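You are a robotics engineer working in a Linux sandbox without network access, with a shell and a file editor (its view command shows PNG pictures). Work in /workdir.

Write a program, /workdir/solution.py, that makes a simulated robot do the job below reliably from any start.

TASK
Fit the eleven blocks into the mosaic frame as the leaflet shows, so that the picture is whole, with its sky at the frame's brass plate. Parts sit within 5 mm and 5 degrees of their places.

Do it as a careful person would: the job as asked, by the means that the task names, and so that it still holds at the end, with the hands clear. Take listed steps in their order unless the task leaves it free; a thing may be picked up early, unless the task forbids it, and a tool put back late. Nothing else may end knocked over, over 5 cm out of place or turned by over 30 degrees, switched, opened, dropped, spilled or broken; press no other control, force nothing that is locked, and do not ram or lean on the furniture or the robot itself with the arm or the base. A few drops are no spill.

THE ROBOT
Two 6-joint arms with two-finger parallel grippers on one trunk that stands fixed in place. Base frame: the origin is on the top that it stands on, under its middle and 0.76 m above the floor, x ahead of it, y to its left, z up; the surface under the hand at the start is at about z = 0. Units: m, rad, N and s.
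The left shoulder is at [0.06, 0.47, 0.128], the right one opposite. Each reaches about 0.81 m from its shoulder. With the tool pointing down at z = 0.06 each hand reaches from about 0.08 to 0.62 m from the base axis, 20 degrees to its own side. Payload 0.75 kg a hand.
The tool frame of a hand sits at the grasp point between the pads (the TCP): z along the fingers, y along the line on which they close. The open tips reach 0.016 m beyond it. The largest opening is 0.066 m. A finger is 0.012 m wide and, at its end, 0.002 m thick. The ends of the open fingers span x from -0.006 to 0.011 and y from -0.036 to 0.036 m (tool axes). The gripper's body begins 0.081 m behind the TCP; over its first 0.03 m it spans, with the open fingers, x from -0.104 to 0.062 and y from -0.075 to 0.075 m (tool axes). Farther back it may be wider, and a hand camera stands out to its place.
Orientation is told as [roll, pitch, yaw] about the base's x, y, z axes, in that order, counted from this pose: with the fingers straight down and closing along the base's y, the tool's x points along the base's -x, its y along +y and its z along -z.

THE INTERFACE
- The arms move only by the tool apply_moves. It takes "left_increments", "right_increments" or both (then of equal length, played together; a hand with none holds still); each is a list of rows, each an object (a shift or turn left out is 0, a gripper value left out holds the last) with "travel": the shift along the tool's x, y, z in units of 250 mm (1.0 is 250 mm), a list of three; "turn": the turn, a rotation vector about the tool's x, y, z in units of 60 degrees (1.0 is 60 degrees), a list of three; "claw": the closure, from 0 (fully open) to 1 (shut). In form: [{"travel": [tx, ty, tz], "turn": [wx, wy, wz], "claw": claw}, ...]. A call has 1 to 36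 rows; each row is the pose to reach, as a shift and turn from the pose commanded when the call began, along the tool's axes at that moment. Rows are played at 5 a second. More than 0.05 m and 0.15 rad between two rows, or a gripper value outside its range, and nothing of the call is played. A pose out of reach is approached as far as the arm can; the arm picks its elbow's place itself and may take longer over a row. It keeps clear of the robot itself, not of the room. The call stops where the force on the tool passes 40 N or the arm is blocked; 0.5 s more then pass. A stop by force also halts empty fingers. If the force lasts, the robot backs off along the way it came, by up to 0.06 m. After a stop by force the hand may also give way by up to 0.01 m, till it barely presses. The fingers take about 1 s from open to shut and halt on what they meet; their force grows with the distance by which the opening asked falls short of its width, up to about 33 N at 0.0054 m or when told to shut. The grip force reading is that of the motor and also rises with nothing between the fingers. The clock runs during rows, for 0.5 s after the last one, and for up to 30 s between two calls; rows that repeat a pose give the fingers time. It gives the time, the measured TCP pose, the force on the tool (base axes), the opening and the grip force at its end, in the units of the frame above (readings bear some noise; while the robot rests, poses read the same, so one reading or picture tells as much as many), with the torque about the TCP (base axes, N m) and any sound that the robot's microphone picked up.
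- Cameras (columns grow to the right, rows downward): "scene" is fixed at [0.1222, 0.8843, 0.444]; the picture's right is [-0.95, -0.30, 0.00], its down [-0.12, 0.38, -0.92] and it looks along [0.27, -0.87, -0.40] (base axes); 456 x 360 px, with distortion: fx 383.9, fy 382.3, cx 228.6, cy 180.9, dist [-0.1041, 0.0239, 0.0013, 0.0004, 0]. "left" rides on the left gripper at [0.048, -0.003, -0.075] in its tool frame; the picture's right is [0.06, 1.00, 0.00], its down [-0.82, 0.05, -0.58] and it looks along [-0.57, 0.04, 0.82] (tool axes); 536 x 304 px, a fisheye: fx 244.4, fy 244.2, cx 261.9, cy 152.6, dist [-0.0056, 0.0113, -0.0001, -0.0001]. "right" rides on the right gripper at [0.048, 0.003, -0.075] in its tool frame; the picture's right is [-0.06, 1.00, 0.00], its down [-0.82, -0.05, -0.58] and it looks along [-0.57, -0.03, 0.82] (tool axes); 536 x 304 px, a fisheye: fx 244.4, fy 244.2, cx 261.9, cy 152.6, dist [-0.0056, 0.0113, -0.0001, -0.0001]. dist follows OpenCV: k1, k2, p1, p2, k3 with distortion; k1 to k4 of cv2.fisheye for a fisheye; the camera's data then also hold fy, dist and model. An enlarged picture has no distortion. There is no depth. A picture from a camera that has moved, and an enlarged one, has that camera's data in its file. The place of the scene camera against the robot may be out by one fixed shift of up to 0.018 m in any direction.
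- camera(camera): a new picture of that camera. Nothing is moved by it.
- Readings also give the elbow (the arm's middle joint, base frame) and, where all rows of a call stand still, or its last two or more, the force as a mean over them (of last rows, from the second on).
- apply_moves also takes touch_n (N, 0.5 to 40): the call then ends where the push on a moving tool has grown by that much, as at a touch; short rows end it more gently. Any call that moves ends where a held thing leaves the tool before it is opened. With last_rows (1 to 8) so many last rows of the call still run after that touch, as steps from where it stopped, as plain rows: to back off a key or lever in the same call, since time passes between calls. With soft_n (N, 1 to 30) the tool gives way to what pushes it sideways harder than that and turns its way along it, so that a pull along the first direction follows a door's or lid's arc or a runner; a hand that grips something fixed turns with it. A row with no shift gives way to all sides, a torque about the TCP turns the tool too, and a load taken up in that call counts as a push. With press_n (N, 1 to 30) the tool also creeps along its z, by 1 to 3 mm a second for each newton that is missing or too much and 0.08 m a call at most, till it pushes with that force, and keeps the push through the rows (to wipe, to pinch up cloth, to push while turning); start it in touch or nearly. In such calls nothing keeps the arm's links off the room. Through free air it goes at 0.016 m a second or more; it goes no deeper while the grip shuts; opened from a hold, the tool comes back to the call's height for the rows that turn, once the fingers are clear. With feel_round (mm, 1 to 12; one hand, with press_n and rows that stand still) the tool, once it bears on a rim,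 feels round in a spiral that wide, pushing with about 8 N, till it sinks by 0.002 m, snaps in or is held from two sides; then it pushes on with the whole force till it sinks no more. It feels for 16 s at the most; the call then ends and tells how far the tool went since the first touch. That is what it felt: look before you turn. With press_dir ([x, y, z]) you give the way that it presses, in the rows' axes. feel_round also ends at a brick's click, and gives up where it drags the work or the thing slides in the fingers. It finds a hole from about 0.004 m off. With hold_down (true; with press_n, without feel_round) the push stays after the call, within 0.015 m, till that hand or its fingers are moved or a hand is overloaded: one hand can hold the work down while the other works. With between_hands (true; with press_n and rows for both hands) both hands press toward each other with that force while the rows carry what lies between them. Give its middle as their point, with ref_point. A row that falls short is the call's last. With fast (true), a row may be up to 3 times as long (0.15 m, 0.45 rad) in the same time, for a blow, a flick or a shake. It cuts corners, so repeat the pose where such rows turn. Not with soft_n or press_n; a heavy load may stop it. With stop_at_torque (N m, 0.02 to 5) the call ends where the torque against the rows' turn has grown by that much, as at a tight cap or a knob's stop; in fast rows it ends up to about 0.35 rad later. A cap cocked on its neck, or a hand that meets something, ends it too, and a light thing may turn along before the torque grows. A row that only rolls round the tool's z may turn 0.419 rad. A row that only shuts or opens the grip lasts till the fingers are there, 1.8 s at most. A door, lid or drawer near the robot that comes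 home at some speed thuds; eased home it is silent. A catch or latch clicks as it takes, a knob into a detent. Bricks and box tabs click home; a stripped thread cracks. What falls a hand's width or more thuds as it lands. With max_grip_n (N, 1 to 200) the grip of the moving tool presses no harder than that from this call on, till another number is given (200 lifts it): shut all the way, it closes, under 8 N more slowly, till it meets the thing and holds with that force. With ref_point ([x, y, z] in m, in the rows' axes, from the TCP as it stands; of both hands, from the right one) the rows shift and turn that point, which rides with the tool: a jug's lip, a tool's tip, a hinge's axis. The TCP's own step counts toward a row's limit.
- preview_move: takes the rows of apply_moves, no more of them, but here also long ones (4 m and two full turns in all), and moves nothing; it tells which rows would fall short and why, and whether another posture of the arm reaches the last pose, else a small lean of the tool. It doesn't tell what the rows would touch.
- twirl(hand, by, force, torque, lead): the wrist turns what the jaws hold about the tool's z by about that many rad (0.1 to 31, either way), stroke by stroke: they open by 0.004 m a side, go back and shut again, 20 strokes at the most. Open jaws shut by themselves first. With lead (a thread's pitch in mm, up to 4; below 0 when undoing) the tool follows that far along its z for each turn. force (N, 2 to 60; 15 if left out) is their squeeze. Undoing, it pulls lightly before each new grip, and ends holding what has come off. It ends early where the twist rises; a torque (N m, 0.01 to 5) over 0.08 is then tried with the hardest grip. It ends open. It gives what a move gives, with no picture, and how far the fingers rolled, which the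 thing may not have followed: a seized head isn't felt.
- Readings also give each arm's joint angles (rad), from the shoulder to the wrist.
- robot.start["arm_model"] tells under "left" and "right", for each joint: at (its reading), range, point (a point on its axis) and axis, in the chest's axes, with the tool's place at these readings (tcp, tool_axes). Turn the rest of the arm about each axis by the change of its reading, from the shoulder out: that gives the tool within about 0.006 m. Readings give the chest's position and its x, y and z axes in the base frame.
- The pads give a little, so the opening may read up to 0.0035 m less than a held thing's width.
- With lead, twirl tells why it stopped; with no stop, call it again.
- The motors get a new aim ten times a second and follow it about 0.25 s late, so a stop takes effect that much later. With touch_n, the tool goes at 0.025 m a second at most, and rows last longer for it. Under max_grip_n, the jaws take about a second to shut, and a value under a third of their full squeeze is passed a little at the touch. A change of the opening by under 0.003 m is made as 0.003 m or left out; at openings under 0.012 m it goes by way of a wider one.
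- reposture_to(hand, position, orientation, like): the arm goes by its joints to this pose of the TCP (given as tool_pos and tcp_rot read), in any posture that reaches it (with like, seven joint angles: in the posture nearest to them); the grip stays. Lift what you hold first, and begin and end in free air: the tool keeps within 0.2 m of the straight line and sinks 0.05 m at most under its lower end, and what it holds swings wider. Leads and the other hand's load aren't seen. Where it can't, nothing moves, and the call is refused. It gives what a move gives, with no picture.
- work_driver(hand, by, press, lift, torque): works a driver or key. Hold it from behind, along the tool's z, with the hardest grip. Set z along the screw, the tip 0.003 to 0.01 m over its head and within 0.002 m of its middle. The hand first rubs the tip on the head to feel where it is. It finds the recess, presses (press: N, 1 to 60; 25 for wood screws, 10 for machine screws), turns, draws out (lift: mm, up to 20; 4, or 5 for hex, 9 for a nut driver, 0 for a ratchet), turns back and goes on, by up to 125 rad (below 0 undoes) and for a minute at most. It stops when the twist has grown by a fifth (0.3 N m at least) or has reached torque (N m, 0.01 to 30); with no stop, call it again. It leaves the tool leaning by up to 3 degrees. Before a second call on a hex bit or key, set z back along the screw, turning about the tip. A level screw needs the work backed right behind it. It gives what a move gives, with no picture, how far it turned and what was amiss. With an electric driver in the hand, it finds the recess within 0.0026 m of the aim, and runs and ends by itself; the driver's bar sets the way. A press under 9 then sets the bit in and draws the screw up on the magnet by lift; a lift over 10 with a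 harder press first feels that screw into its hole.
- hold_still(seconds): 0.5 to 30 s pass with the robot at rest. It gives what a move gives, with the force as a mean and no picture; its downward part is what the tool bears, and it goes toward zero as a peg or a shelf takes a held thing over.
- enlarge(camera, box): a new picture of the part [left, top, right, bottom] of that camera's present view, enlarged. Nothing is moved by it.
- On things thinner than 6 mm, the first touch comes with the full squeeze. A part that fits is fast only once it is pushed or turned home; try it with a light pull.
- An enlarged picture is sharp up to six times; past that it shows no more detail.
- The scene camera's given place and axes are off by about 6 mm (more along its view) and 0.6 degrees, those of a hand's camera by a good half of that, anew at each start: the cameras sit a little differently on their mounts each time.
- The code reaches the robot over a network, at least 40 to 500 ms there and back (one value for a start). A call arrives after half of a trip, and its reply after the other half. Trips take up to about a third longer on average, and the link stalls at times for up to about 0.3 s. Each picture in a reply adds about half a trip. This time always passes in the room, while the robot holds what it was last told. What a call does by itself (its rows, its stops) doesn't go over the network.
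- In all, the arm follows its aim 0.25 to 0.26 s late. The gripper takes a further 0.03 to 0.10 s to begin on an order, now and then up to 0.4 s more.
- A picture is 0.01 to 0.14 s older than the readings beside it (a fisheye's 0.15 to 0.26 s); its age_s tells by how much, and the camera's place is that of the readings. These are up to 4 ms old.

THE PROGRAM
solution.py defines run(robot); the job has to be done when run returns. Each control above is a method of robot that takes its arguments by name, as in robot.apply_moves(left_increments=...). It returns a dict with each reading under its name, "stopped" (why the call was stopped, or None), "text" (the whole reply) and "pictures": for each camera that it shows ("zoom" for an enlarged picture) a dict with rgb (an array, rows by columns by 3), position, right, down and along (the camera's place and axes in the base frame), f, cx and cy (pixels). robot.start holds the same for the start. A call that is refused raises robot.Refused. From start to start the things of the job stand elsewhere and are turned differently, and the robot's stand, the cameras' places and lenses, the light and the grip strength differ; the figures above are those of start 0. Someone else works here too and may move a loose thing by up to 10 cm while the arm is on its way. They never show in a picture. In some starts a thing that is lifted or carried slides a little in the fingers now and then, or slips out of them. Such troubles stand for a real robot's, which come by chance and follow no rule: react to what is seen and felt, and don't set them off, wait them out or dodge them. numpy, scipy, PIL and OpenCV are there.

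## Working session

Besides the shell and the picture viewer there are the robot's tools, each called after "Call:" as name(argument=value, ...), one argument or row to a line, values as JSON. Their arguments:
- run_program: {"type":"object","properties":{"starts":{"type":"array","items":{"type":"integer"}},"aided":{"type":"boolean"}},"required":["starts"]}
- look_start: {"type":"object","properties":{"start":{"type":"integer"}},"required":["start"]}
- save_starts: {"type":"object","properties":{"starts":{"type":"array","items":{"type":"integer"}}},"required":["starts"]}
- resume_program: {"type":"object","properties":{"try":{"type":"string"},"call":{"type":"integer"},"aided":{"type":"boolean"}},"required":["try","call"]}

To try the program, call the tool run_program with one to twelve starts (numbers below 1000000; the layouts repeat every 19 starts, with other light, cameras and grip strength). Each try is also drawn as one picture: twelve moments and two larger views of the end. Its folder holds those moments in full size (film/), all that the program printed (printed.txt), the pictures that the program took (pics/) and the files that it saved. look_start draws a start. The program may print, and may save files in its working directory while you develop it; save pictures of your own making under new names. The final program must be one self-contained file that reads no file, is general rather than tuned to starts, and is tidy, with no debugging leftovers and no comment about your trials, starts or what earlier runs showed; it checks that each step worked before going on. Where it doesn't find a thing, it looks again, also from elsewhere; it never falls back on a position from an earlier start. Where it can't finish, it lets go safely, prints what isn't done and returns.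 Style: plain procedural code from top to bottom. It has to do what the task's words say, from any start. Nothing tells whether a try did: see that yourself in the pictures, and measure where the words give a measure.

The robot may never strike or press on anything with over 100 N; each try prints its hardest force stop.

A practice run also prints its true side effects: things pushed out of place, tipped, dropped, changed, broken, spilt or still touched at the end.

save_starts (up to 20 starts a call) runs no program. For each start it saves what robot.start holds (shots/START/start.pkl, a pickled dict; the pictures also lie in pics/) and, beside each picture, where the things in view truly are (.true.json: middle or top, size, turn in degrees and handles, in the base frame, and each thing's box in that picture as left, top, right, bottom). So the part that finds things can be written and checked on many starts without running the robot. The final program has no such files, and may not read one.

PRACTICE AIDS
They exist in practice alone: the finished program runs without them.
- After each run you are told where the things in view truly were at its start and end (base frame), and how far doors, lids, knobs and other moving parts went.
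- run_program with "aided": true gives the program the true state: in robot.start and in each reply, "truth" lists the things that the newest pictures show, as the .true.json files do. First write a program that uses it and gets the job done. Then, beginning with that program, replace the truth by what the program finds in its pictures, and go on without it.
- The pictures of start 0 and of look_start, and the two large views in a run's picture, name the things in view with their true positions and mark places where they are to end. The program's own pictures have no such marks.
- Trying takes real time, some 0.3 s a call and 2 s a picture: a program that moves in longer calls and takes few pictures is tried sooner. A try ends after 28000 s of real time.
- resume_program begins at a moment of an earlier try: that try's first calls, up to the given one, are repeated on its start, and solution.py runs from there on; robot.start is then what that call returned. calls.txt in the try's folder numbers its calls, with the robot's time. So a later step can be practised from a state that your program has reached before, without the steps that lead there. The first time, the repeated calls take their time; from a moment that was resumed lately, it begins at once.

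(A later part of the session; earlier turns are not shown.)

```bash
cd /workdir; cut -c1-170 runs/051_start479/say.txt | sed -n 370,1049p | grep -v -E "^\S+ \S+\s+(inch|settle|play)" | awk 'NR%1==0' | head -220
```

```text
372 523s plan N left cost 1.24 at [14.0 -0.0 -8.5] width 0.027 yaw 90 pitch 0 closing [-1.  0.  0.] open [42.0] draw 0 room [64.9 6.5] stage None
374 529s   sight N 0.86 moved [-1.9 1.3 2.1 0.4 -0.0 2.7] off [-3.4 -0.1 -0.9] yaw 0.2 tilt 0.0/0
376 530s   sight N 0.89 moved [0.2 0.0 0.0 0.1 -0.4 1.0] off [-3.2 -0.1 -0.9] yaw 0.2 tilt 0.1/0
380 535s   at grip [-0.6 0.6 0.2 17.4 17.5 -3.2]
382 538s SETBACK the left arm was stopped: stopped in row 5 (left hand): the held thing left the tool; the commanded pose is now the measured one
387 543s found N 0.83 off [-4.3 -0.8 -1.3] yaw 0.5 tilt 0.0/0
387 543s   between [-0.9] [1.6]
387 543s plan N left cost 1.24 at [14.0 0.0 -8.5] width 0.027 yaw -90 pitch 0 closing [ 1. -0.  0.] open [42.0] draw 0 room [120.4 6.5] stage None
390 553s   sight N 0.8 moved [2.8 0.7 0.8 0.4 0.6 -0.7] off [-1.5 -0.2 -0.5] yaw 0.4 tilt 0.0/0
392 554s   sight N 0.86 moved [0.2 0.2 -0.2 -0.1 1.3 0.7] off [-1.3 -0.0 -0.6] yaw 0.5 tilt 0.1/0
395 558s   at grip [0.7 -0.9 0.3 12.8 18.3 1.5]
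398 560s    load N 0.85 width 0.0262 slid [-1.5 -0.0 -0.6 -19.4 -1.5 2.1] off [-1.0 -0.2 -0.3] yaw 0.2 tilt 1.6/2
400 564s    load N 0.83 width 0.0262 slid [-0.0 -0.0 0.1 -6.6 -0.4 -0.1] off [1.1 1.2 -1.0] yaw 0.1 tilt 0.5/1
400 564s    frame 0.72 0.92 0.07 [0.6 0.7 0.3 3.4 3.9 3.5] moved [-1.3 -1.1 0.6 4.7 -1.1 -1.7]
400 564s    NOW [-2.3 -3.3 30.7 -2.8 12.5 -0.2] off [-0.2 0.2 -0.3] yaw -0.0 tilt 0.7/1
400 564s   entry [1.1 -2.5 11.5] room [0.8] [0. 1. 0.]
404 567s    load N 0.81 width 0.0262 slid [0.0 -0.0 -0.0 -0.7 -0.2 -0.3] off [-0.8 -0.4 0.4] yaw -0.4 tilt 0.5/1
404 567s    frame 0.71 0.95 0.08 [0.6 0.6 0.2 2.8 3.1 3.2] moved [-0.2 -0.2 -0.1 0.8 -0.5 0.1]
404 567s    NOW [1.6 0.1 24.3 8.7 -0.2 11.3] off [-1.0 -0.6 0.3] yaw -0.4 tilt 0.5/1
404 567s   entry [1.2 -2.6 9.2] room [0.8] [0. 1. 0.]
410 573s   rub
412 577s    load N 0.84 width 0.0262 slid [0.1 0.0 -0.3 8.3 -18.7 -1.2] off [-0.7 -0.1 -0.6] yaw -0.5 tilt 0.9/1
412 577s    frame 0.71 0.95 0.08 [0.6 0.5 0.2 2.5 3.1 3.4] moved [-0.2 -0.0 0.2 0.4 -0.9 -0.6]
412 577s    NOW [2.0 -0.0 19.6 -13.8 3.3 8.8] off [-0.9 -0.1 -0.4] yaw -0.5 tilt 0.8/1
412 577s SETBACK the notched block caught on a neighbour
414 578s    load N 0.85 width 0.0262 slid [-0.0 0.0 0.1 2.2 -1.6 -0.2] off [-0.5 -0.5 -0.2] yaw -0.5 tilt 1.1/1
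416 580s    load N 0.85 width 0.0262 slid [0.0 -0.0 -0.0 0.4 -0.7 0.5] off [-1.2 -0.1 0.4] yaw -0.2 tilt 0.2/1
416 580s    frame 0.74 0.95 0.08 [0.6 0.6 0.2 2.9 3.5 3.2] moved [0.5 -0.1 -0.2 -0.4 1.0 1.3]
416 580s    NOW [1.2 1.3 33.1 0.5 2.5 -3.0] off [-0.7 -0.2 0.1] yaw -0.2 tilt 0.1/1
416 580s   entry [1.5 -2.4 12.6] room [0.8] [0. 1. 0.]
421 584s    load N 0.83 width 0.0262 slid [-0.0 -0.0 0.0 0.6 0.1 0.0] off [-0.7 -0.3 -0.4] yaw -0.3 tilt 0.8/1
421 584s    frame 0.72 0.95 0.08 [0.6 0.5 0.2 2.5 3.1 3.2] moved [-0.4 0.2 -0.0 0.5 -0.3 -0.3]
421 584s    NOW [2.0 -0.2 23.6 -10.4 10.1 12.4] off [-1.1 -0.1 -0.4] yaw -0.3 tilt 0.8/1
421 584s   entry [1.5 -2.4 12.3] room [0.8] [0. 1. 0.]
429 592s   rub
431 596s    load N 0.82 width 0.0262 slid [0.1 0.0 -0.2 5.3 -15.2 0.1] off [-0.3 -0.9 -0.3] yaw -0.4 tilt 0.5/0
431 596s    frame 0.71 0.95 0.08 [0.6 0.5 0.2 2.4 3.0 3.2] moved [0.1 0.1 0.1 -0.7 -0.5 -0.6]
431 596s    NOW [1.8 0.7 19.7 -7.9 0.0 10.0] off [-0.2 -0.8 -0.3] yaw -0.4 tilt 0.5/0
431 596s SETBACK the notched block caught on a neighbour
433 598s    load N 0.85 width 0.0262 slid [-0.0 0.0 0.0 1.6 -0.8 -0.1] off [-1.1 -0.2 0.5] yaw -0.5 tilt 0.5/1
435 599s    load N 0.84 width 0.0262 slid [-0.0 -0.0 0.0 1.2 -0.9 0.4] off [-0.4 0.3 -0.4] yaw -0.3 tilt 0.4/1
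435 599s    frame 0.73 0.95 0.08 [0.6 0.6 0.2 2.9 3.5 3.3] moved [0.0 -0.2 -0.1 -0.0 0.6 1.8]
435 599s    NOW [-0.2 0.6 34.5 3.2 6.6 -2.7] off [-0.4 0.1 -0.5] yaw -0.2 tilt 0.4/1
435 599s   entry [1.7 -2.1 14.8] room [0.8] [0. 1. 0.]
438 602s    load N 0.83 width 0.0262 slid [0.0 -0.0 -0.0 -0.2 0.0 0.1] off [-0.6 -0.7 -0.7] yaw -0.1 tilt 0.4/0
438 602s    frame 0.72 0.96 0.09 [0.6 0.5 0.2 2.5 3.0 3.2] moved [-0.1 0.0 0.3 -0.2 -0.2 -0.8]
438 602s    NOW [2.6 0.2 24.6 -5.9 1.6 15.6] off [-0.7 -0.6 -0.4] yaw -0.1 tilt 0.3/0
438 602s   entry [1.8 -2.1 14.5] room [0.8] [0. 1. 0.]
444 608s   rub
446 611s    load N 0.82 width 0.0262 slid [0.0 0.0 -0.1 1.4 -5.6 -0.2] off [-0.6 -0.0 0.1] yaw -0.0 tilt 0.6/1
446 611s    frame 0.71 0.91 0.09 [0.6 0.5 0.2 2.4 3.0 3.2] moved [-0.1 0.1 -0.0 0.1 -0.6 -0.8]
446 611s    NOW [2.0 0.4 20.1 9.4 -4.0 16.3] off [-0.7 0.0 0.1] yaw -0.1 tilt 0.6/1
446 611s SETBACK the notched block caught on a neighbour
448 613s    load N 0.85 width 0.0262 slid [-0.0 0.0 0.1 0.6 0.6 0.1] off [-0.5 0.0 0.3] yaw -0.2 tilt 0.4/1
450 616s    load N 0.85 width 0.0262 slid [0.1 0.0 -0.1 4.0 0.9 0.7] off [-1.8 0.1 0.0] yaw 0.1 tilt 0.5/1
458 624s   sight N 0.81 moved [2.0 0.6 -0.5 -9.4 -9.6 0.6] off [-1.4 0.2 0.4] yaw 0.1 tilt 0.0/0
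458 624s   between [0.3] [2.1]
458 624s plan N left cost 1.24 at [14.0 0.0 -8.5] width 0.027 yaw -90 pitch 0 closing [ 1. -0.  0.] open [42.0] draw 0 room [50.1 6.5] stage None
460 627s   sight N 0.79 moved [0.0 -0.1 -0.0 0.0 0.1 -2.4] off [-1.4 0.1 0.4] yaw -0.0 tilt 0.0/0
462 629s   sight N 0.83 moved [0.2 -0.0 -0.2 0.4 1.2 0.4] off [-1.2 0.1 0.2] yaw 0.0 tilt 0.1/0
466 633s   at grip [-0.1 -0.4 0.5 -1.3 3.3 -2.9]
469 636s    load N 0.84 width 0.0262 slid [-2.3 0.0 -1.1 -4.3 -5.5 -3.0] off [-2.3 -0.3 -0.1] yaw 0.1 tilt 0.3/0
471 639s    load N 0.83 width 0.0262 slid [-0.2 -0.0 5.6 -3.3 22.3 4.6] off [-0.8 -0.7 0.4] yaw -0.6 tilt 1.3/2
471 639s    frame 0.73 0.95 0.09 [0.6 0.6 0.3 2.9 3.1 3.2] moved [0.3 -0.1 -0.3 0.8 0.2 1.2]
471 639s    NOW [-2.3 -0.4 26.1 19.7 9.8 -8.9] off [-0.6 -0.8 0.1] yaw -0.5 tilt 1.3/2
471 639s   entry [1.9 -2.0 15.5] room [0.8] [0. 1. 0.]
474 641s    load N 0.83 width 0.0262 slid [-0.0 -0.0 0.0 -1.8 1.5 -0.1] off [-0.5 -0.8 -0.1] yaw -0.2 tilt 1.5/2
474 641s    frame 0.73 0.96 0.1 [0.6 0.6 0.2 2.7 3.0 3.1] moved [-0.1 0.4 0.2 -0.7 1.1 -0.1]
474 641s    NOW [1.4 0.7 25.1 24.6 -6.7 14.1] off [-0.6 -0.4 0.1] yaw -0.2 tilt 1.5/2
474 641s   entry [1.9 -2.0 16.4] room [0.8] [0. 1. 0.]
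483 650s   rub
485 654s    load N 0.82 width 0.0262 slid [0.2 0.0 -0.7 12.6 -60.4 0.4] off [-0.7 -0.2 -0.3] yaw 0.0 tilt 3.4/4
485 654s    frame 0.72 0.94 0.09 [0.6 0.5 0.2 2.5 3.1 3.2] moved [0.2 -0.3 0.1 -0.2 0.7 -0.7]
485 654s    NOW [1.4 -1.1 18.9 -59.1 9.8 17.5] off [-0.5 -0.5 -0.2] yaw 0.0 tilt 3.4/4
485 654s SETBACK the notched block caught on a neighbour
487 656s    load N 0.85 width 0.0262 slid [-0.0 0.0 0.1 5.8 -7.0 0.2] off [-0.1 0.3 0.0] yaw -0.1 tilt 4.1/4
489 658s    load N 0.81 width 0.0262 slid [0.1 -0.0 -0.0 -0.2 -1.4 0.1] off [-0.5 0.2 0.6] yaw -0.2 tilt 0.4/1
489 658s    frame 0.77 0.97 0.11 [0.6 0.6 0.2 2.6 3.1 3.0] moved [-0.2 -0.2 -0.3 -0.2 -1.4 1.9]
489 658s    NOW [0.0 1.3 34.3 0.2 5.9 -1.5] off [-0.7 -0.1 0.3] yaw -0.1 tilt 0.3/1
489 658s   entry [1.6 -3.8 5.4] room [0.7] [0. 1. 0.]
493 661s    load N 0.82 width 0.0262 slid [-0.0 -0.0 0.0 0.3 -0.1 -0.2] off [-0.1 -0.9 0.1] yaw 0.3 tilt 1.3/2
493 661s    frame 0.72 0.95 0.09 [0.6 0.5 0.2 2.6 3.1 3.1] moved [-0.0 0.2 0.1 0.0 0.3 -1.9]
493 661s    NOW [1.5 -2.2 24.1 -7.9 21.9 3.6] off [-0.1 -0.7 0.1] yaw 0.2 tilt 1.3/2
493 661s   entry [1.7 -4.1 5.0] room [0.6] [0. 1. 0.]
500 668s   rub
502 672s    load N 0.73 width 0.0262 slid [0.4 0.2 -1.3 2.0 -107.7 0.3] off [0.3 -1.0 0.4] yaw 0.3 tilt 6.1/8
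502 672s    frame 0.71 0.95 0.08 [0.6 0.5 0.2 2.5 3.1 3.3] moved [0.1 0.1 0.1 0.2 1.7 0.8]
502 672s    NOW [0.9 -3.7 15.5 -107.5 4.0 5.4] off [0.3 -0.9 0.5] yaw 0.3 tilt 6.2/8
502 672s SETBACK the notched block caught on a neighbour
504 674s    load N 0.84 width 0.0262 slid [-0.1 -0.1 0.3 17.3 -31.7 -0.6] off [-0.7 -0.2 0.3] yaw 0.5 tilt 8.0/8
506 675s    load N 0.82 width 0.0262 slid [0.1 0.0 -0.1 4.0 -0.1 1.8] off [0.0 -0.4 -0.2] yaw -0.2 tilt 0.6/1
506 675s    frame 0.77 0.97 0.11 [0.7 0.5 0.2 2.4 3.2 3.1] moved [-0.5 -0.4 -0.2 0.1 -2.7 2.0]
506 675s    NOW [0.7 0.6 33.7 1.9 11.2 -1.6] off [-0.4 -0.8 -0.3] yaw -0.1 tilt 0.7/1
506 675s   entry [2.0 -4.3 15.5] room [0.8] [0. 1. 0.]
510 678s    load N 0.81 width 0.0262 slid [0.0 0.0 -0.0 2.6 -0.8 0.6] off [-0.1 -0.8 -0.4] yaw -0.0 tilt 1.5/2
510 678s    frame 0.76 0.97 0.12 [0.6 0.5 0.2 2.3 3.1 3.1] moved [-0.1 0.1 -0.0 0.0 0.2 -0.7]
510 678s    NOW [2.4 -0.3 24.6 -13.3 21.9 16.0] off [-0.2 -0.7 -0.4] yaw -0.1 tilt 1.5/2
510 678s   entry [2.0 -4.4 14.7] room [0.8] [0. 1. 0.]
516 684s   rub
518 688s    load N 0.74 width 0.0262 slid [0.2 0.0 -0.4 3.7 -67.6 -0.4] off [-1.0 -0.5 -0.6] yaw 0.5 tilt 3.4/4
518 688s    frame 0.75 0.96 0.11 [0.6 0.5 0.2 2.3 3.1 3.0] moved [0.1 0.2 0.2 -1.0 -0.1 -0.6]
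518 688s    NOW [1.4 -1.5 18.6 -58.8 -2.8 8.1] off [-0.9 -0.3 -0.4] yaw 0.5 tilt 3.4/4
518 688s SETBACK the notched block caught on a neighbour
520 690s    load N 0.82 width 0.0262 slid [0.1 0.0 -0.0 6.0 -10.9 2.1] off [-0.9 -0.7 -0.1] yaw 0.4 tilt 4.0/4
522 693s    load N 0.82 width 0.0262 slid [0.1 0.0 -0.2 4.9 0.3 2.8] off [-1.8 0.1 0.5] yaw 0.2 tilt 0.1/0
529 700s   sight N 0.8 moved [2.0 0.4 0.0 -9.5 -6.7 3.7] off [-1.0 0.2 0.1] yaw 0.4 tilt 0.0/0
529 700s   between [-0.3] [2.5]
529 700s plan N left cost 1.24 at [14.0 0.0 -8.5] width 0.027 yaw -90 pitch 0 closing [ 1. -0.  0.] open [42.0] draw 0 room [50.6 6.5] stage None
531 704s   sight N 0.79 moved [-0.6 -0.3 0.3 -0.2 0.8 -4.0] off [-1.6 -0.1 0.4] yaw 0.2 tilt 0.0/0
533 706s   sight N 0.81 moved [0.1 -0.0 -0.4 0.3 1.0 0.7] off [-1.5 -0.1 0.0] yaw 0.2 tilt 0.1/0
538 711s   at grip [-0.2 0.2 -0.7 12.1 14.6 -6.4]
541 714s    load N 0.84 width 0.0262 slid [-2.3 -0.0 -0.2 -12.4 -5.9 -4.2] off [-1.7 0.3 0.7] yaw -0.2 tilt 0.6/1
543 717s    load N 0.83 width 0.0262 slid [-0.0 -0.0 0.1 -4.9 0.0 0.2] off [-1.1 -0.3 -0.1] yaw -0.1 tilt 0.2/0
543 717s    frame 0.75 0.94 0.07 [0.6 0.6 0.3 3.1 3.6 3.3] moved [0.6 -0.3 0.3 4.2 2.2 0.7]
543 717s    NOW [-1.6 -0.6 32.3 -4.2 7.9 -1.2] off [-0.6 -0.4 0.3] yaw -0.1 tilt 0.5/0
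543 717s   entry [1.8 -5.4 9.4] room [0.7] [0. 1. 0.]
546 719s    load N 0.81 width 0.0262 slid [0.0 -0.0 -0.0 -0.6 -0.2 -0.1] off [-0.7 -0.8 0.1] yaw 0.4 tilt 0.6/1
546 719s    frame 0.74 0.95 0.08 [0.6 0.5 0.2 2.6 3.2 3.2] moved [-0.2 -0.1 -0.2 -0.6 -1.4 -0.7]
546 719s    NOW [2.8 -2.9 23.9 4.0 10.0 5.4] off [-0.9 -0.9 -0.1] yaw 0.3 tilt 0.6/1
546 719s   entry [1.7 -5.3 6.5] room [0.7] [0. 1. 0.]
553 726s   rub
555 730s    load N 0.84 width 0.0262 slid [0.2 0.0 -0.4 8.3 -19.6 2.1] off [-0.7 -0.4 -0.3] yaw 0.2 tilt 0.6/1
555 730s    frame 0.74 0.95 0.08 [0.6 0.5 0.2 2.5 3.3 3.4] moved [-0.1 0.4 -0.1 -1.7 0.9 0.7]
555 730s    NOW [3.0 -1.9 19.6 -11.2 3.1 4.9] off [-0.8 -0.0 -0.4] yaw 0.3 tilt 0.7/1
555 730s SETBACK the notched block caught on a neighbour
557 731s    load N 0.86 width 0.0262 slid [-0.0 0.0 0.1 2.5 -1.5 -0.1] off [-0.4 -0.4 0.2] yaw 0.2 tilt 0.7/1
559 733s    load N 0.85 width 0.0262 slid [0.0 -0.0 -0.0 -0.7 -1.1 0.5] off [-1.0 -0.1 0.2] yaw 0.0 tilt 0.4/1
559 733s    frame 0.78 0.95 0.08 [0.6 0.6 0.2 2.7 3.5 3.3] moved [0.0 -0.5 -0.0 0.9 1.5 1.7]
559 733s    NOW [-0.5 2.9 35.2 -3.1 8.6 2.1] off [-1.1 -0.6 0.2] yaw 0.1 tilt 0.5/1
559 733s   entry [1.8 -5.0 10.5] room [0.8] [0. 1. 0.]
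561 734s    load N 0.83 width 0.0262 slid [-0.0 0.0 0.0 1.2 0.4 -0.1] off [-0.5 -0.7 -0.2] yaw 0.6 tilt 0.3/1
561 734s    frame 0.75 0.95 0.08 [0.6 0.6 0.2 2.8 3.2 3.2] moved [0.2 0.2 0.1 -0.2 -1.4 -1.6]
561 734s    NOW [1.4 -2.2 25.0 2.2 5.4 8.5] off [-0.3 -0.5 -0.0] yaw 0.5 tilt 0.3/1
561 734s   entry [1.9 -4.9 9.8] room [0.7] [0. 1. 0.]
567 740s   rub
569 744s    load N 0.83 width 0.0262 slid [0.3 0.1 -0.4 8.8 -26.6 2.9] off [-0.3 -0.3 0.6] yaw 0.3 tilt 1.3/1
569 744s    frame 0.74 0.95 0.08 [0.6 0.5 0.2 2.5 3.3 3.3] moved [-0.1 0.1 -0.1 -0.6 -0.0 -0.4]
569 744s    NOW [1.2 -1.6 19.5 -21.6 6.2 5.3] off [-0.4 -0.2 0.5] yaw 0.3 tilt 1.3/1
569 744s SETBACK the notched block caught on a neighbour
571 746s    load N 0.85 width 0.0262 slid [0.0 0.0 -0.0 4.6 -1.2 0.3] off [-0.4 -0.6 -0.0] yaw 0.3 tilt 1.6/1
573 747s    load N 0.81 width 0.0262 slid [-0.0 -0.0 0.0 -0.5 -3.2 0.4] off [-0.1 -0.9 0.2] yaw -0.2 tilt 0.5/1
573 747s    frame 0.79 0.96 0.1 [0.6 0.5 0.2 2.6 3.1 3.1] moved [-0.2 -0.1 -0.2 -0.1 -0.5 1.6]
573 747s    NOW [-1.1 1.6 34.0 -5.2 6.5 -1.5] off [-0.3 -0.9 0.0] yaw -0.1 tilt 0.5/1
573 747s   entry [2.0 -4.6 13.4] room [0.8] [0. 1. 0.]
575 749s    load N 0.81 width 0.0262 slid [-0.0 0.0 0.0 -1.1 2.0 -0.3] off [-0.0 -0.4 -0.3] yaw 0.6 tilt 0.8/1
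575 749s    frame 0.76 0.95 0.09 [0.6 0.5 0.2 2.6 3.2 3.1] moved [-0.1 0.0 0.4 0.6 0.4 -1.5]
575 749s    NOW [2.2 -3.1 25.1 -7.6 13.4 8.4] off [-0.1 -0.3 0.1] yaw 0.5 tilt 0.9/1
575 749s   entry [2.1 -4.6 12.3] room [0.7] [0. 1. 0.]
580 754s   rub
582 758s    load N 0.82 width 0.0262 slid [0.1 0.0 -0.1 1.0 -6.5 0.8] off [-0.7 -0.8 0.1] yaw -0.3 tilt 0.1/1
582 758s    frame 0.75 0.95 0.08 [0.6 0.5 0.2 2.5 3.1 3.2] moved [-0.1 0.0 -0.1 -0.3 -0.8 -0.7]
582 758s    NOW [2.8 -1.7 20.1 2.9 0.5 11.3] off [-0.7 -0.8 0.1] yaw -0.4 tilt 0.2/1
582 758s SETBACK the notched block caught on a neighbour
584 760s    load N 0.85 width 0.0262 slid [-0.0 0.0 0.0 -0.0 -0.2 -0.2] off [-1.2 -0.6 -0.0] yaw -0.3 tilt 0.3/1
586 762s    load N 0.85 width 0.0262 slid [0.1 0.0 -0.1 4.9 1.7 0.8] off [-1.5 0.4 0.7] yaw 0.0 tilt 0.2/0
594 770s   sight N 0.82 moved [2.0 0.4 -0.3 -4.3 -5.3 0.8] off [-1.9 -0.3 0.4] yaw -0.0 tilt 0.0/0
594 770s   between [0.4] [2.6]
594 770s plan N left cost 1.24 at [14.0 0.0 -8.5] width 0.027 yaw -90 pitch 0 closing [ 1. -0.  0.] open [42.0] draw 0 room [49.6 6.5] stage None
596 774s   sight N 0.79 moved [-0.1 0.2 -0.1 -0.2 -0.1 -1.9] off [-2.0 -0.2 0.3] yaw -0.2 tilt 0.0/0
598 776s   sight N 0.83 moved [0.2 -0.1 -0.3 0.4 1.6 0.2] off [-1.9 -0.3 0.0] yaw -0.1 tilt 0.1/0
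601 779s   at grip [0.4 -1.1 -0.9 9.1 13.0 -2.1]
604 782s    load N 0.85 width 0.0262 slid [-2.1 -0.1 -1.0 -13.2 -5.0 -1.9] off [-1.6 -0.6 0.4] yaw -0.2 tilt 0.4/1
606 784s    load N 0.83 width 0.0262 slid [-0.0 -0.0 0.1 -6.2 0.4 -0.0] off [-1.3 -1.0 0.2] yaw -0.2 tilt 0.1/0
606 784s    frame 0.75 0.93 0.07 [0.6 0.6 0.3 3.1 3.7 3.3] moved [0.5 -0.2 -0.0 2.4 1.7 1.6]
606 784s    NOW [-0.9 -1.9 33.3 -2.7 3.5 -1.2] off [-0.8 -1.1 0.3] yaw -0.1 tilt 0.3/0
606 784s   entry [2.2 -4.2 12.8] room [0.7] [0. 1. 0.]
611 789s    load N 0.82 width 0.0262 slid [0.0 -0.0 -0.0 -0.5 -0.0 0.0] off [-0.4 -0.9 -0.1] yaw 0.6 tilt 0.8/1
611 789s    frame 0.74 0.95 0.08 [0.6 0.6 0.3 2.9 3.3 3.4] moved [-0.1 0.0 -0.1 -0.1 -0.2 -0.9]
611 789s    NOW [1.7 -2.4 22.8 -2.9 14.2 9.1] off [-0.4 -0.9 -0.2] yaw 0.5 tilt 0.8/1
611 789s   entry [2.3 -4.1 12.6] room [0.7] [0. 1. 0.]
617 795s   rub
619 799s    load N 0.83 width 0.0262 slid [0.2 0.1 -0.4 13.0 -24.4 1.5] off [-0.5 -0.9 -0.6] yaw 0.5 tilt 1.2/1
619 799s    frame 0.73 0.95 0.08 [0.6 0.5 0.3 2.6 3.2 3.4] moved [-0.0 0.4 0.2 -1.6 -0.2 -0.4]
619 799s    NOW [2.5 -1.7 19.5 -19.4 7.8 8.9] off [-0.5 -0.6 -0.5] yaw 0.5 tilt 1.2/1
619 799s SETBACK the notched block caught on a neighbour
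621 801s    load N 0.84 width 0.0262 slid [-0.0 0.0 0.0 3.9 -1.5 -0.1] off [-0.6 -0.2 0.6] yaw 0.4 tilt 1.7/1
623 802s    load N 0.86 width 0.0262 slid [0.0 -0.0 0.0 -1.0 -1.9 0.6] off [-0.4 -0.2 -0.0] yaw -0.3 tilt 0.2/0
623 802s    frame 0.77 0.95 0.08 [0.6 0.6 0.2 2.7 3.4 3.3] moved [-0.0 -0.5 -0.2 0.9 0.4 1.6]
623 802s    NOW [-0.3 1.5 32.8 -4.4 2.5 -3.4] off [-0.5 -0.7 -0.2] yaw -0.2 tilt 0.3/0
623 802s   entry [2.5 -3.8 17.7] room [0.8] [0. 1. 0.]
627 805s    load N 0.83 width 0.0262 slid [-0.0 0.0 0.0 0.2 1.0 -0.1] off [-0.9 -0.2 0.2] yaw 0.4 tilt 0.8/1
627 805s    frame 0.76 0.95 0.08 [0.6 0.6 0.2 2.7 3.1 3.2] moved [-0.0 0.3 -0.0 -0.5 -0.9 -1.2]
627 805s    NOW [2.9 -1.9 24.2 -1.0 12.9 22.8] off [-0.9 0.0 0.2] yaw 0.3 tilt 0.7/1
627 805s   entry [2.6 -3.9 16.9] room [0.7] [0. 1. 0.]
633 812s   rub
635 815s    load N 0.83 width 0.0262 slid [0.2 0.0 -0.2 4.7 -16.7 1.7] off [-0.4 -0.3 0.0] yaw -0.2 tilt 0.9/1
635 815s    frame 0.73 0.95 0.08 [0.6 0.5 0.2 2.4 3.1 3.3] moved [-0.3 0.2 -0.2 -1.0 -0.7 -0.8]
635 815s    NOW [4.2 -0.9 19.8 -14.3 -3.8 14.0] off [-0.7 -0.1 -0.2] yaw -0.2 tilt 0.8/1
635 815s SETBACK the notched block caught on a neighbour
637 817s    load N 0.86 width 0.0262 slid [-0.0 0.0 0.0 0.6 -0.9 -0.2] off [-0.5 -0.5 -0.3] yaw -0.2 tilt 1.0/1
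639 818s    load N 0.84 width 0.0262 slid [0.0 -0.0 -0.0 0.4 -3.3 0.5] off [-0.7 0.0 -0.4] yaw -0.2 tilt 0.3/1
639 818s    frame 0.77 0.95 0.08 [0.6 0.6 0.2 2.7 3.5 3.3] moved [0.3 -0.1 0.2 1.3 1.7 1.8]
639 818s    NOW [-0.0 1.5 33.8 -5.1 6.0 -0.8] off [-0.5 -0.1 -0.2] yaw -0.0 tilt 0.4/1
639 818s   entry [2.9 -3.5 20.8] room [0.7] [0. 1. 0.]
642 821s    load N 0.83 width 0.0262 slid [-0.0 0.0 0.1 -0.6 2.5 -0.5] off [-0.6 -0.2 -0.2] yaw 0.1 tilt 1.0/1
642 821s    frame 0.75 0.95 0.08 [0.6 0.5 0.2 2.5 3.0 3.2] moved [0.1 0.1 -0.1 -1.0 -1.7 -1.6]
642 821s    NOW [3.0 0.5 23.7 0.6 17.0 16.8] off [-0.5 -0.2 -0.3] yaw -0.0 tilt 1.0/1
642 821s   entry [2.9 -3.5 20.7] room [0.7] [0. 1. 0.]
648 827s   rub
650 831s    load N 0.82 width 0.0262 slid [0.2 0.0 -0.2 1.9 -16.4 1.4] off [-0.5 -0.1 -0.3] yaw -0.3 tilt 0.4/0
650 831s    frame 0.74 0.95 0.08 [0.6 0.5 0.2 2.4 3.0 3.2] moved [-0.4 -0.1 0.2 -0.7 -0.7 -0.7]
650 831s    NOW [3.2 0.1 19.8 -7.0 0.4 12.2] off [-0.8 -0.2 -0.2] yaw -0.3 tilt 0.4/0
650 831s SETBACK the notched block caught on a neighbour
652 833s    load N 0.86 width 0.0262 slid [-0.0 0.0 0.1 0.4 -1.7 0.0] off [-0.2 -0.8 0.3] yaw -0.2 tilt 0.5/1
654 835s    load N 0.84 width 0.0262 slid [0.1 0.0 -0.1 4.9 1.8 0.8] off [-1.4 0.2 0.9] yaw 0.4 tilt 0.5/1
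661 842s   sight N 0.81 moved [2.1 0.2 -0.9 -11.6 -10.9 0.7] off [-1.5 0.1 0.2] yaw -0.2 tilt 0.0/0
661 842s   between [2.1] [2.6]
661 842s stroke T left cost 0.0 spot [14.0 0.0 0.0] shift [-0.0 10.1 -0.0] axis [ 0.  0. -1.] x [-1.  0.  0.]
664 850s    frame 0.68 0.68 0.77 0.18 [0.6 0.6 0.4 2.7 3.0 2.0] moved [3.7 0.3 0.3 -1.4 6.6 3.2]
664 850s   sight T 0.82 moved [0.0 -0.4 0.6 0.5 -0.0 6.0] off [-0.3 -0.5 0.6] yaw 0.5 tilt 0.0/0
667 856s   pressed [0.0 -0.5 0.3 -3.2 -3.8 -2.1] [0.8, -1.6, 15.2]
668 858s   dragged [-0.0 10.1 -0.0] [-0.3 0.9 0.6 -34.5 -15.5 -7.5] [5.0, -10.3, 8.3]
672 862s    frame 0.69 0.70 0.5 0.15 [0.6 0.6 0.4 2.9 3.1 2.1] moved [0.3 -0.3 0.1 1.6 11.4 2.9]
672 862s   sight T 0.83 moved [-0.5 2.3 0.1 -0.2 0.7 -2.0] off [-0.8 -0.2 0.7] yaw 0.4 tilt 0.0/0
672 862s   between [0.2] [2.0]
672 862s plan N left cost 1.24 at [14.0 0.0 -8.5] width 0.027 yaw -90 pitch 0 closing [ 1. -0.  0.] open [42.0] draw 0 room [49.8 6.5] stage None
675 871s   sight N 0.79 moved [1.7 -1.2 0.5 -0.5 1.5 -1.8] off [1.5 -0.1 0.7] yaw 0.1 tilt 0.1/0
677 873s   sight N 0.8 moved [1.2 0.0 0.1 -0.0 2.6 -0.7] off [2.7 -0.1 0.8] yaw 0.0 tilt 0.2/0
681 877s   at grip [-0.2 -1.0 -0.4 -1.9 2.4 -4.0]
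684 880s    load N 0.84 width 0.0262 slid [-2.3 0.1 -0.5 -2.4 -19.0 -4.1] off [2.4 -0.1 0.9] yaw 0.1 tilt 1.2/0
```

```bash
cd /workdir; cut -c1-170 runs/051_start479/say.txt | sed -n 590,1049p | grep -E "SETBACK|plan|stroke|between|dragged|END|seated|entry" | head -90; cat dev/lib.py | head -80
```

```text
561 734s   entry [1.9 -4.9 9.8] room [0.7] [0. 1. 0.]
569 744s SETBACK the notched block caught on a neighbour
573 747s   entry [2.0 -4.6 13.4] room [0.8] [0. 1. 0.]
575 749s   entry [2.1 -4.6 12.3] room [0.7] [0. 1. 0.]
582 758s SETBACK the notched block caught on a neighbour
594 770s   between [0.4] [2.6]
594 770s plan N left cost 1.24 at [14.0 0.0 -8.5] width 0.027 yaw -90 pitch 0 closing [ 1. -0.  0.] open [42.0] draw 0 room [49.6 6.5] stage None
606 784s   entry [2.2 -4.2 12.8] room [0.7] [0. 1. 0.]
611 789s   entry [2.3 -4.1 12.6] room [0.7] [0. 1. 0.]
619 799s SETBACK the notched block caught on a neighbour
623 802s   entry [2.5 -3.8 17.7] room [0.8] [0. 1. 0.]
627 805s   entry [2.6 -3.9 16.9] room [0.7] [0. 1. 0.]
635 815s SETBACK the notched block caught on a neighbour
639 818s   entry [2.9 -3.5 20.8] room [0.7] [0. 1. 0.]
642 821s   entry [2.9 -3.5 20.7] room [0.7] [0. 1. 0.]
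650 831s SETBACK the notched block caught on a neighbour
661 842s   between [2.1] [2.6]
661 842s stroke T left cost 0.0 spot [14.0 0.0 0.0] shift [-0.0 10.1 -0.0] axis [ 0.  0. -1.] x [-1.  0.  0.]
668 858s   dragged [-0.0 10.1 -0.0] [-0.3 0.9 0.6 -34.5 -15.5 -7.5] [5.0, -10.3, 8.3]
672 862s   between [0.2] [2.0]
672 862s plan N left cost 1.24 at [14.0 0.0 -8.5] width 0.027 yaw -90 pitch 0 closing [ 1. -0.  0.] open [42.0] draw 0 room [49.8 6.5] stage None
686 883s   entry [1.9 -3.3 22.3] room [0.8] [0. 1. 0.]
690 886s   entry [1.8 -3.4 13.4] room [0.8] [0. 1. 0.]
697 895s SETBACK the notched block caught on a neighbour
701 898s   entry [2.0 -3.2 13.8] room [0.8] [0. 1. 0.]
704 901s   entry [2.0 -3.1 13.3] room [0.8] [0. 1. 0.]
712 911s SETBACK the notched block caught on a neighbour
716 914s   entry [2.1 -2.7 16.1] room [0.8] [0. 1. 0.]
721 918s   entry [2.1 -2.8 15.1] room [0.8] [0. 1. 0.]
732 931s SETBACK the notched block caught on a neighbour
743 943s   between [0.6] [2.6]
743 943s plan N left cost 1.24 at [14.0 0.0 -8.5] width 0.027 yaw -90 pitch 0 closing [ 1. -0.  0.] open [42.0] draw 0 room [21.3 6.5] stage None
757 959s   entry [2.5 -2.4 16.7] room [0.8] [0. 1. 0.]
759 960s   entry [2.4 -2.5 14.5] room [0.8] [0. 1. 0.]
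777 976s   between [0.9] [1.5]
777 976s stroke N left cost 0.0 spot [14.0 -28.0 0.0] shift [-0.0 8.9 -0.0] axis [ 0.  0. -1.] x [-1.  0.  0.]
784 992s   dragged [-0.0 8.9 -0.0] [-0.2 1.0 1.5 -37.4 -14.0 -7.2] [5.3, -11.5, 9.2]
788 995s   between [-1.3] [1.8]
788 995s plan Z left cost 0.68 at [14.0 -28.0 -8.5] width 0.027 yaw -90 pitch 0 closing [ 1. -0.  0.] open [42.0] draw 0 room [128.3 7.5] stage None
803 1018s   entry [0.2 -1.4 0.2] room [2.3] [1. 0. 0.]
807 1021s   entry [0.2 -1.4 0.3] room [2.4] [1. 0. 0.]
831 1043s plan L left cost 1.15 at [-0.0 0.0 -8.5] width 0.027 yaw 0 pitch 0 closing [0. 1. 0.] open [42.0] draw 0 room [19.8 7.5] stage None
842 1060s   entry [0.7 -1.9 1.1] room [3.0] [0. 1. 0.]
847 1065s   entry [0.7 -1.8 1.0] room [3.0] [0. 1. 0.]
863 1079s plan B left cost 3.83 at [14.0 -0.0 -8.5] width 0.027 yaw 90 pitch 0 closing [-1.  0.  0.] open [42.0] draw 0 room [26.2 7.5] stage [0.0 180.0 29.0 0.0 0.0 2094
883 1104s plan B left cost 1.91 at [-14.0 -28.0 -7.5] width 0.027 yaw 180 pitch 15 closing [-0. -1.  0.] open [42.0] draw 0 room [12.0 7.5] stage None
896 1124s   entry [4.1 -1.4 -0.7] room [2.8] [1. 0. 0.]
901 1129s   entry [4.2 -1.4 0.4] room [2.8] [1. 0. 0.]
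923 1164s END kBcPZmhLNTS worst 1.9 mm 1.2 deg
import pickle,time,sys,os,glob
for _f in sorted(glob.glob('/workdir/src/[a-z]_*.py'))+['/workdir/src/0_debug.py']: exec(compile(open(_f).read(),_f,'exec'))
from ld import load,sheet
campose=read_camera;readpose=read_tool
def draw(im,view,key,place,col,camera=None):
    camera=view.camera if camera is None else camera
    if key in NAMES: cv2.polylines(im,[np.int32(np.clip(project(view,carry(inv(camera)@place,at_height(outline(key),0))),-9999,9999)*16)],True,col,1,cv2.LINE_AA,4)
    else:
        for x,y in ((98.5,84.5),(112.5,98.5)):
            for a in project(view,carry(inv(camera)@place,at_height(walk(rectangle(-x,x,-y,y)*MM,.004)[0],RIM_Z))):cv2.circle(im,tuple(np.int32(np.clip(a,-9,999))),1,col,-1)
def start_of(d): return pickle.load(open('/workdir/shots/%d/start.pkl'%(int(d.split('start')[1])%19),'rb'))
def view_of(e,lens=None):
    v=new_view(e['picture'],e['camera']);hide_fingers(v,e['mount'],e['width'])
    vv,u=(np.indices(v.hidden.shape)-v.centre[::-1,None,None])/v.f;s=np.hypot(u,vv)+1e-9
    v.hidden[np.abs(152.6+244.4*np.arctan(s)*vv/s-152)>152]=1
    return v
MOS=pose(turn=[0,0,-np.pi/2])
def shown(e):
    v=view_of(e);im=e['picture']['rgb'].copy();im[v.hidden>0]//=2
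    for k,p in e['found'].items():
        if p is not None:draw(im,v,k,p,(255,0,255),e['frame_fit'].camera if 'frame_fit' in e and not e['held'] and e.get('frame_ok') else None)
    if 'frame_fit' in e:
        r=e['frame_fit']
        for k,p in r.places.items():draw(im,v,k,p,(0,255,0),r.camera)
    cv2.putText(im,'%d %s %s'%(e['call'],e['hand'],e['held'] or ''),(5,22),0,.7,(255,255,0),2);return im
def job_at(d,call=None):
    L=load(d);st=start_of(d);V=[e for e in L if e['tag']=='view' and (call is None or e['call']<=call)];e=V[-1]
    job=SimpleNamespace(arms=[new_arm(st,'left',1),new_arm(st,'right',-1)],room=e['room'],mosaic=MOS,blocks=dict(e['blocks'],**e['found']),seated=list(e['seated']),tried=[],unseen=set(),lost={},attempts=Counter(),shoves=Counter(),presses=Counter())
    for a in job.arms:
        m=[v for v in V if v['hand']==a.name][-1];a.offsets=m['offsets'];a.mount=m['mount'];a.joints=a.command=m['joints'] if m is e else parked(a)
        if m is e: a.held,a.hold,a.width=e['held'],e['hold'],e['width']
    return job
```

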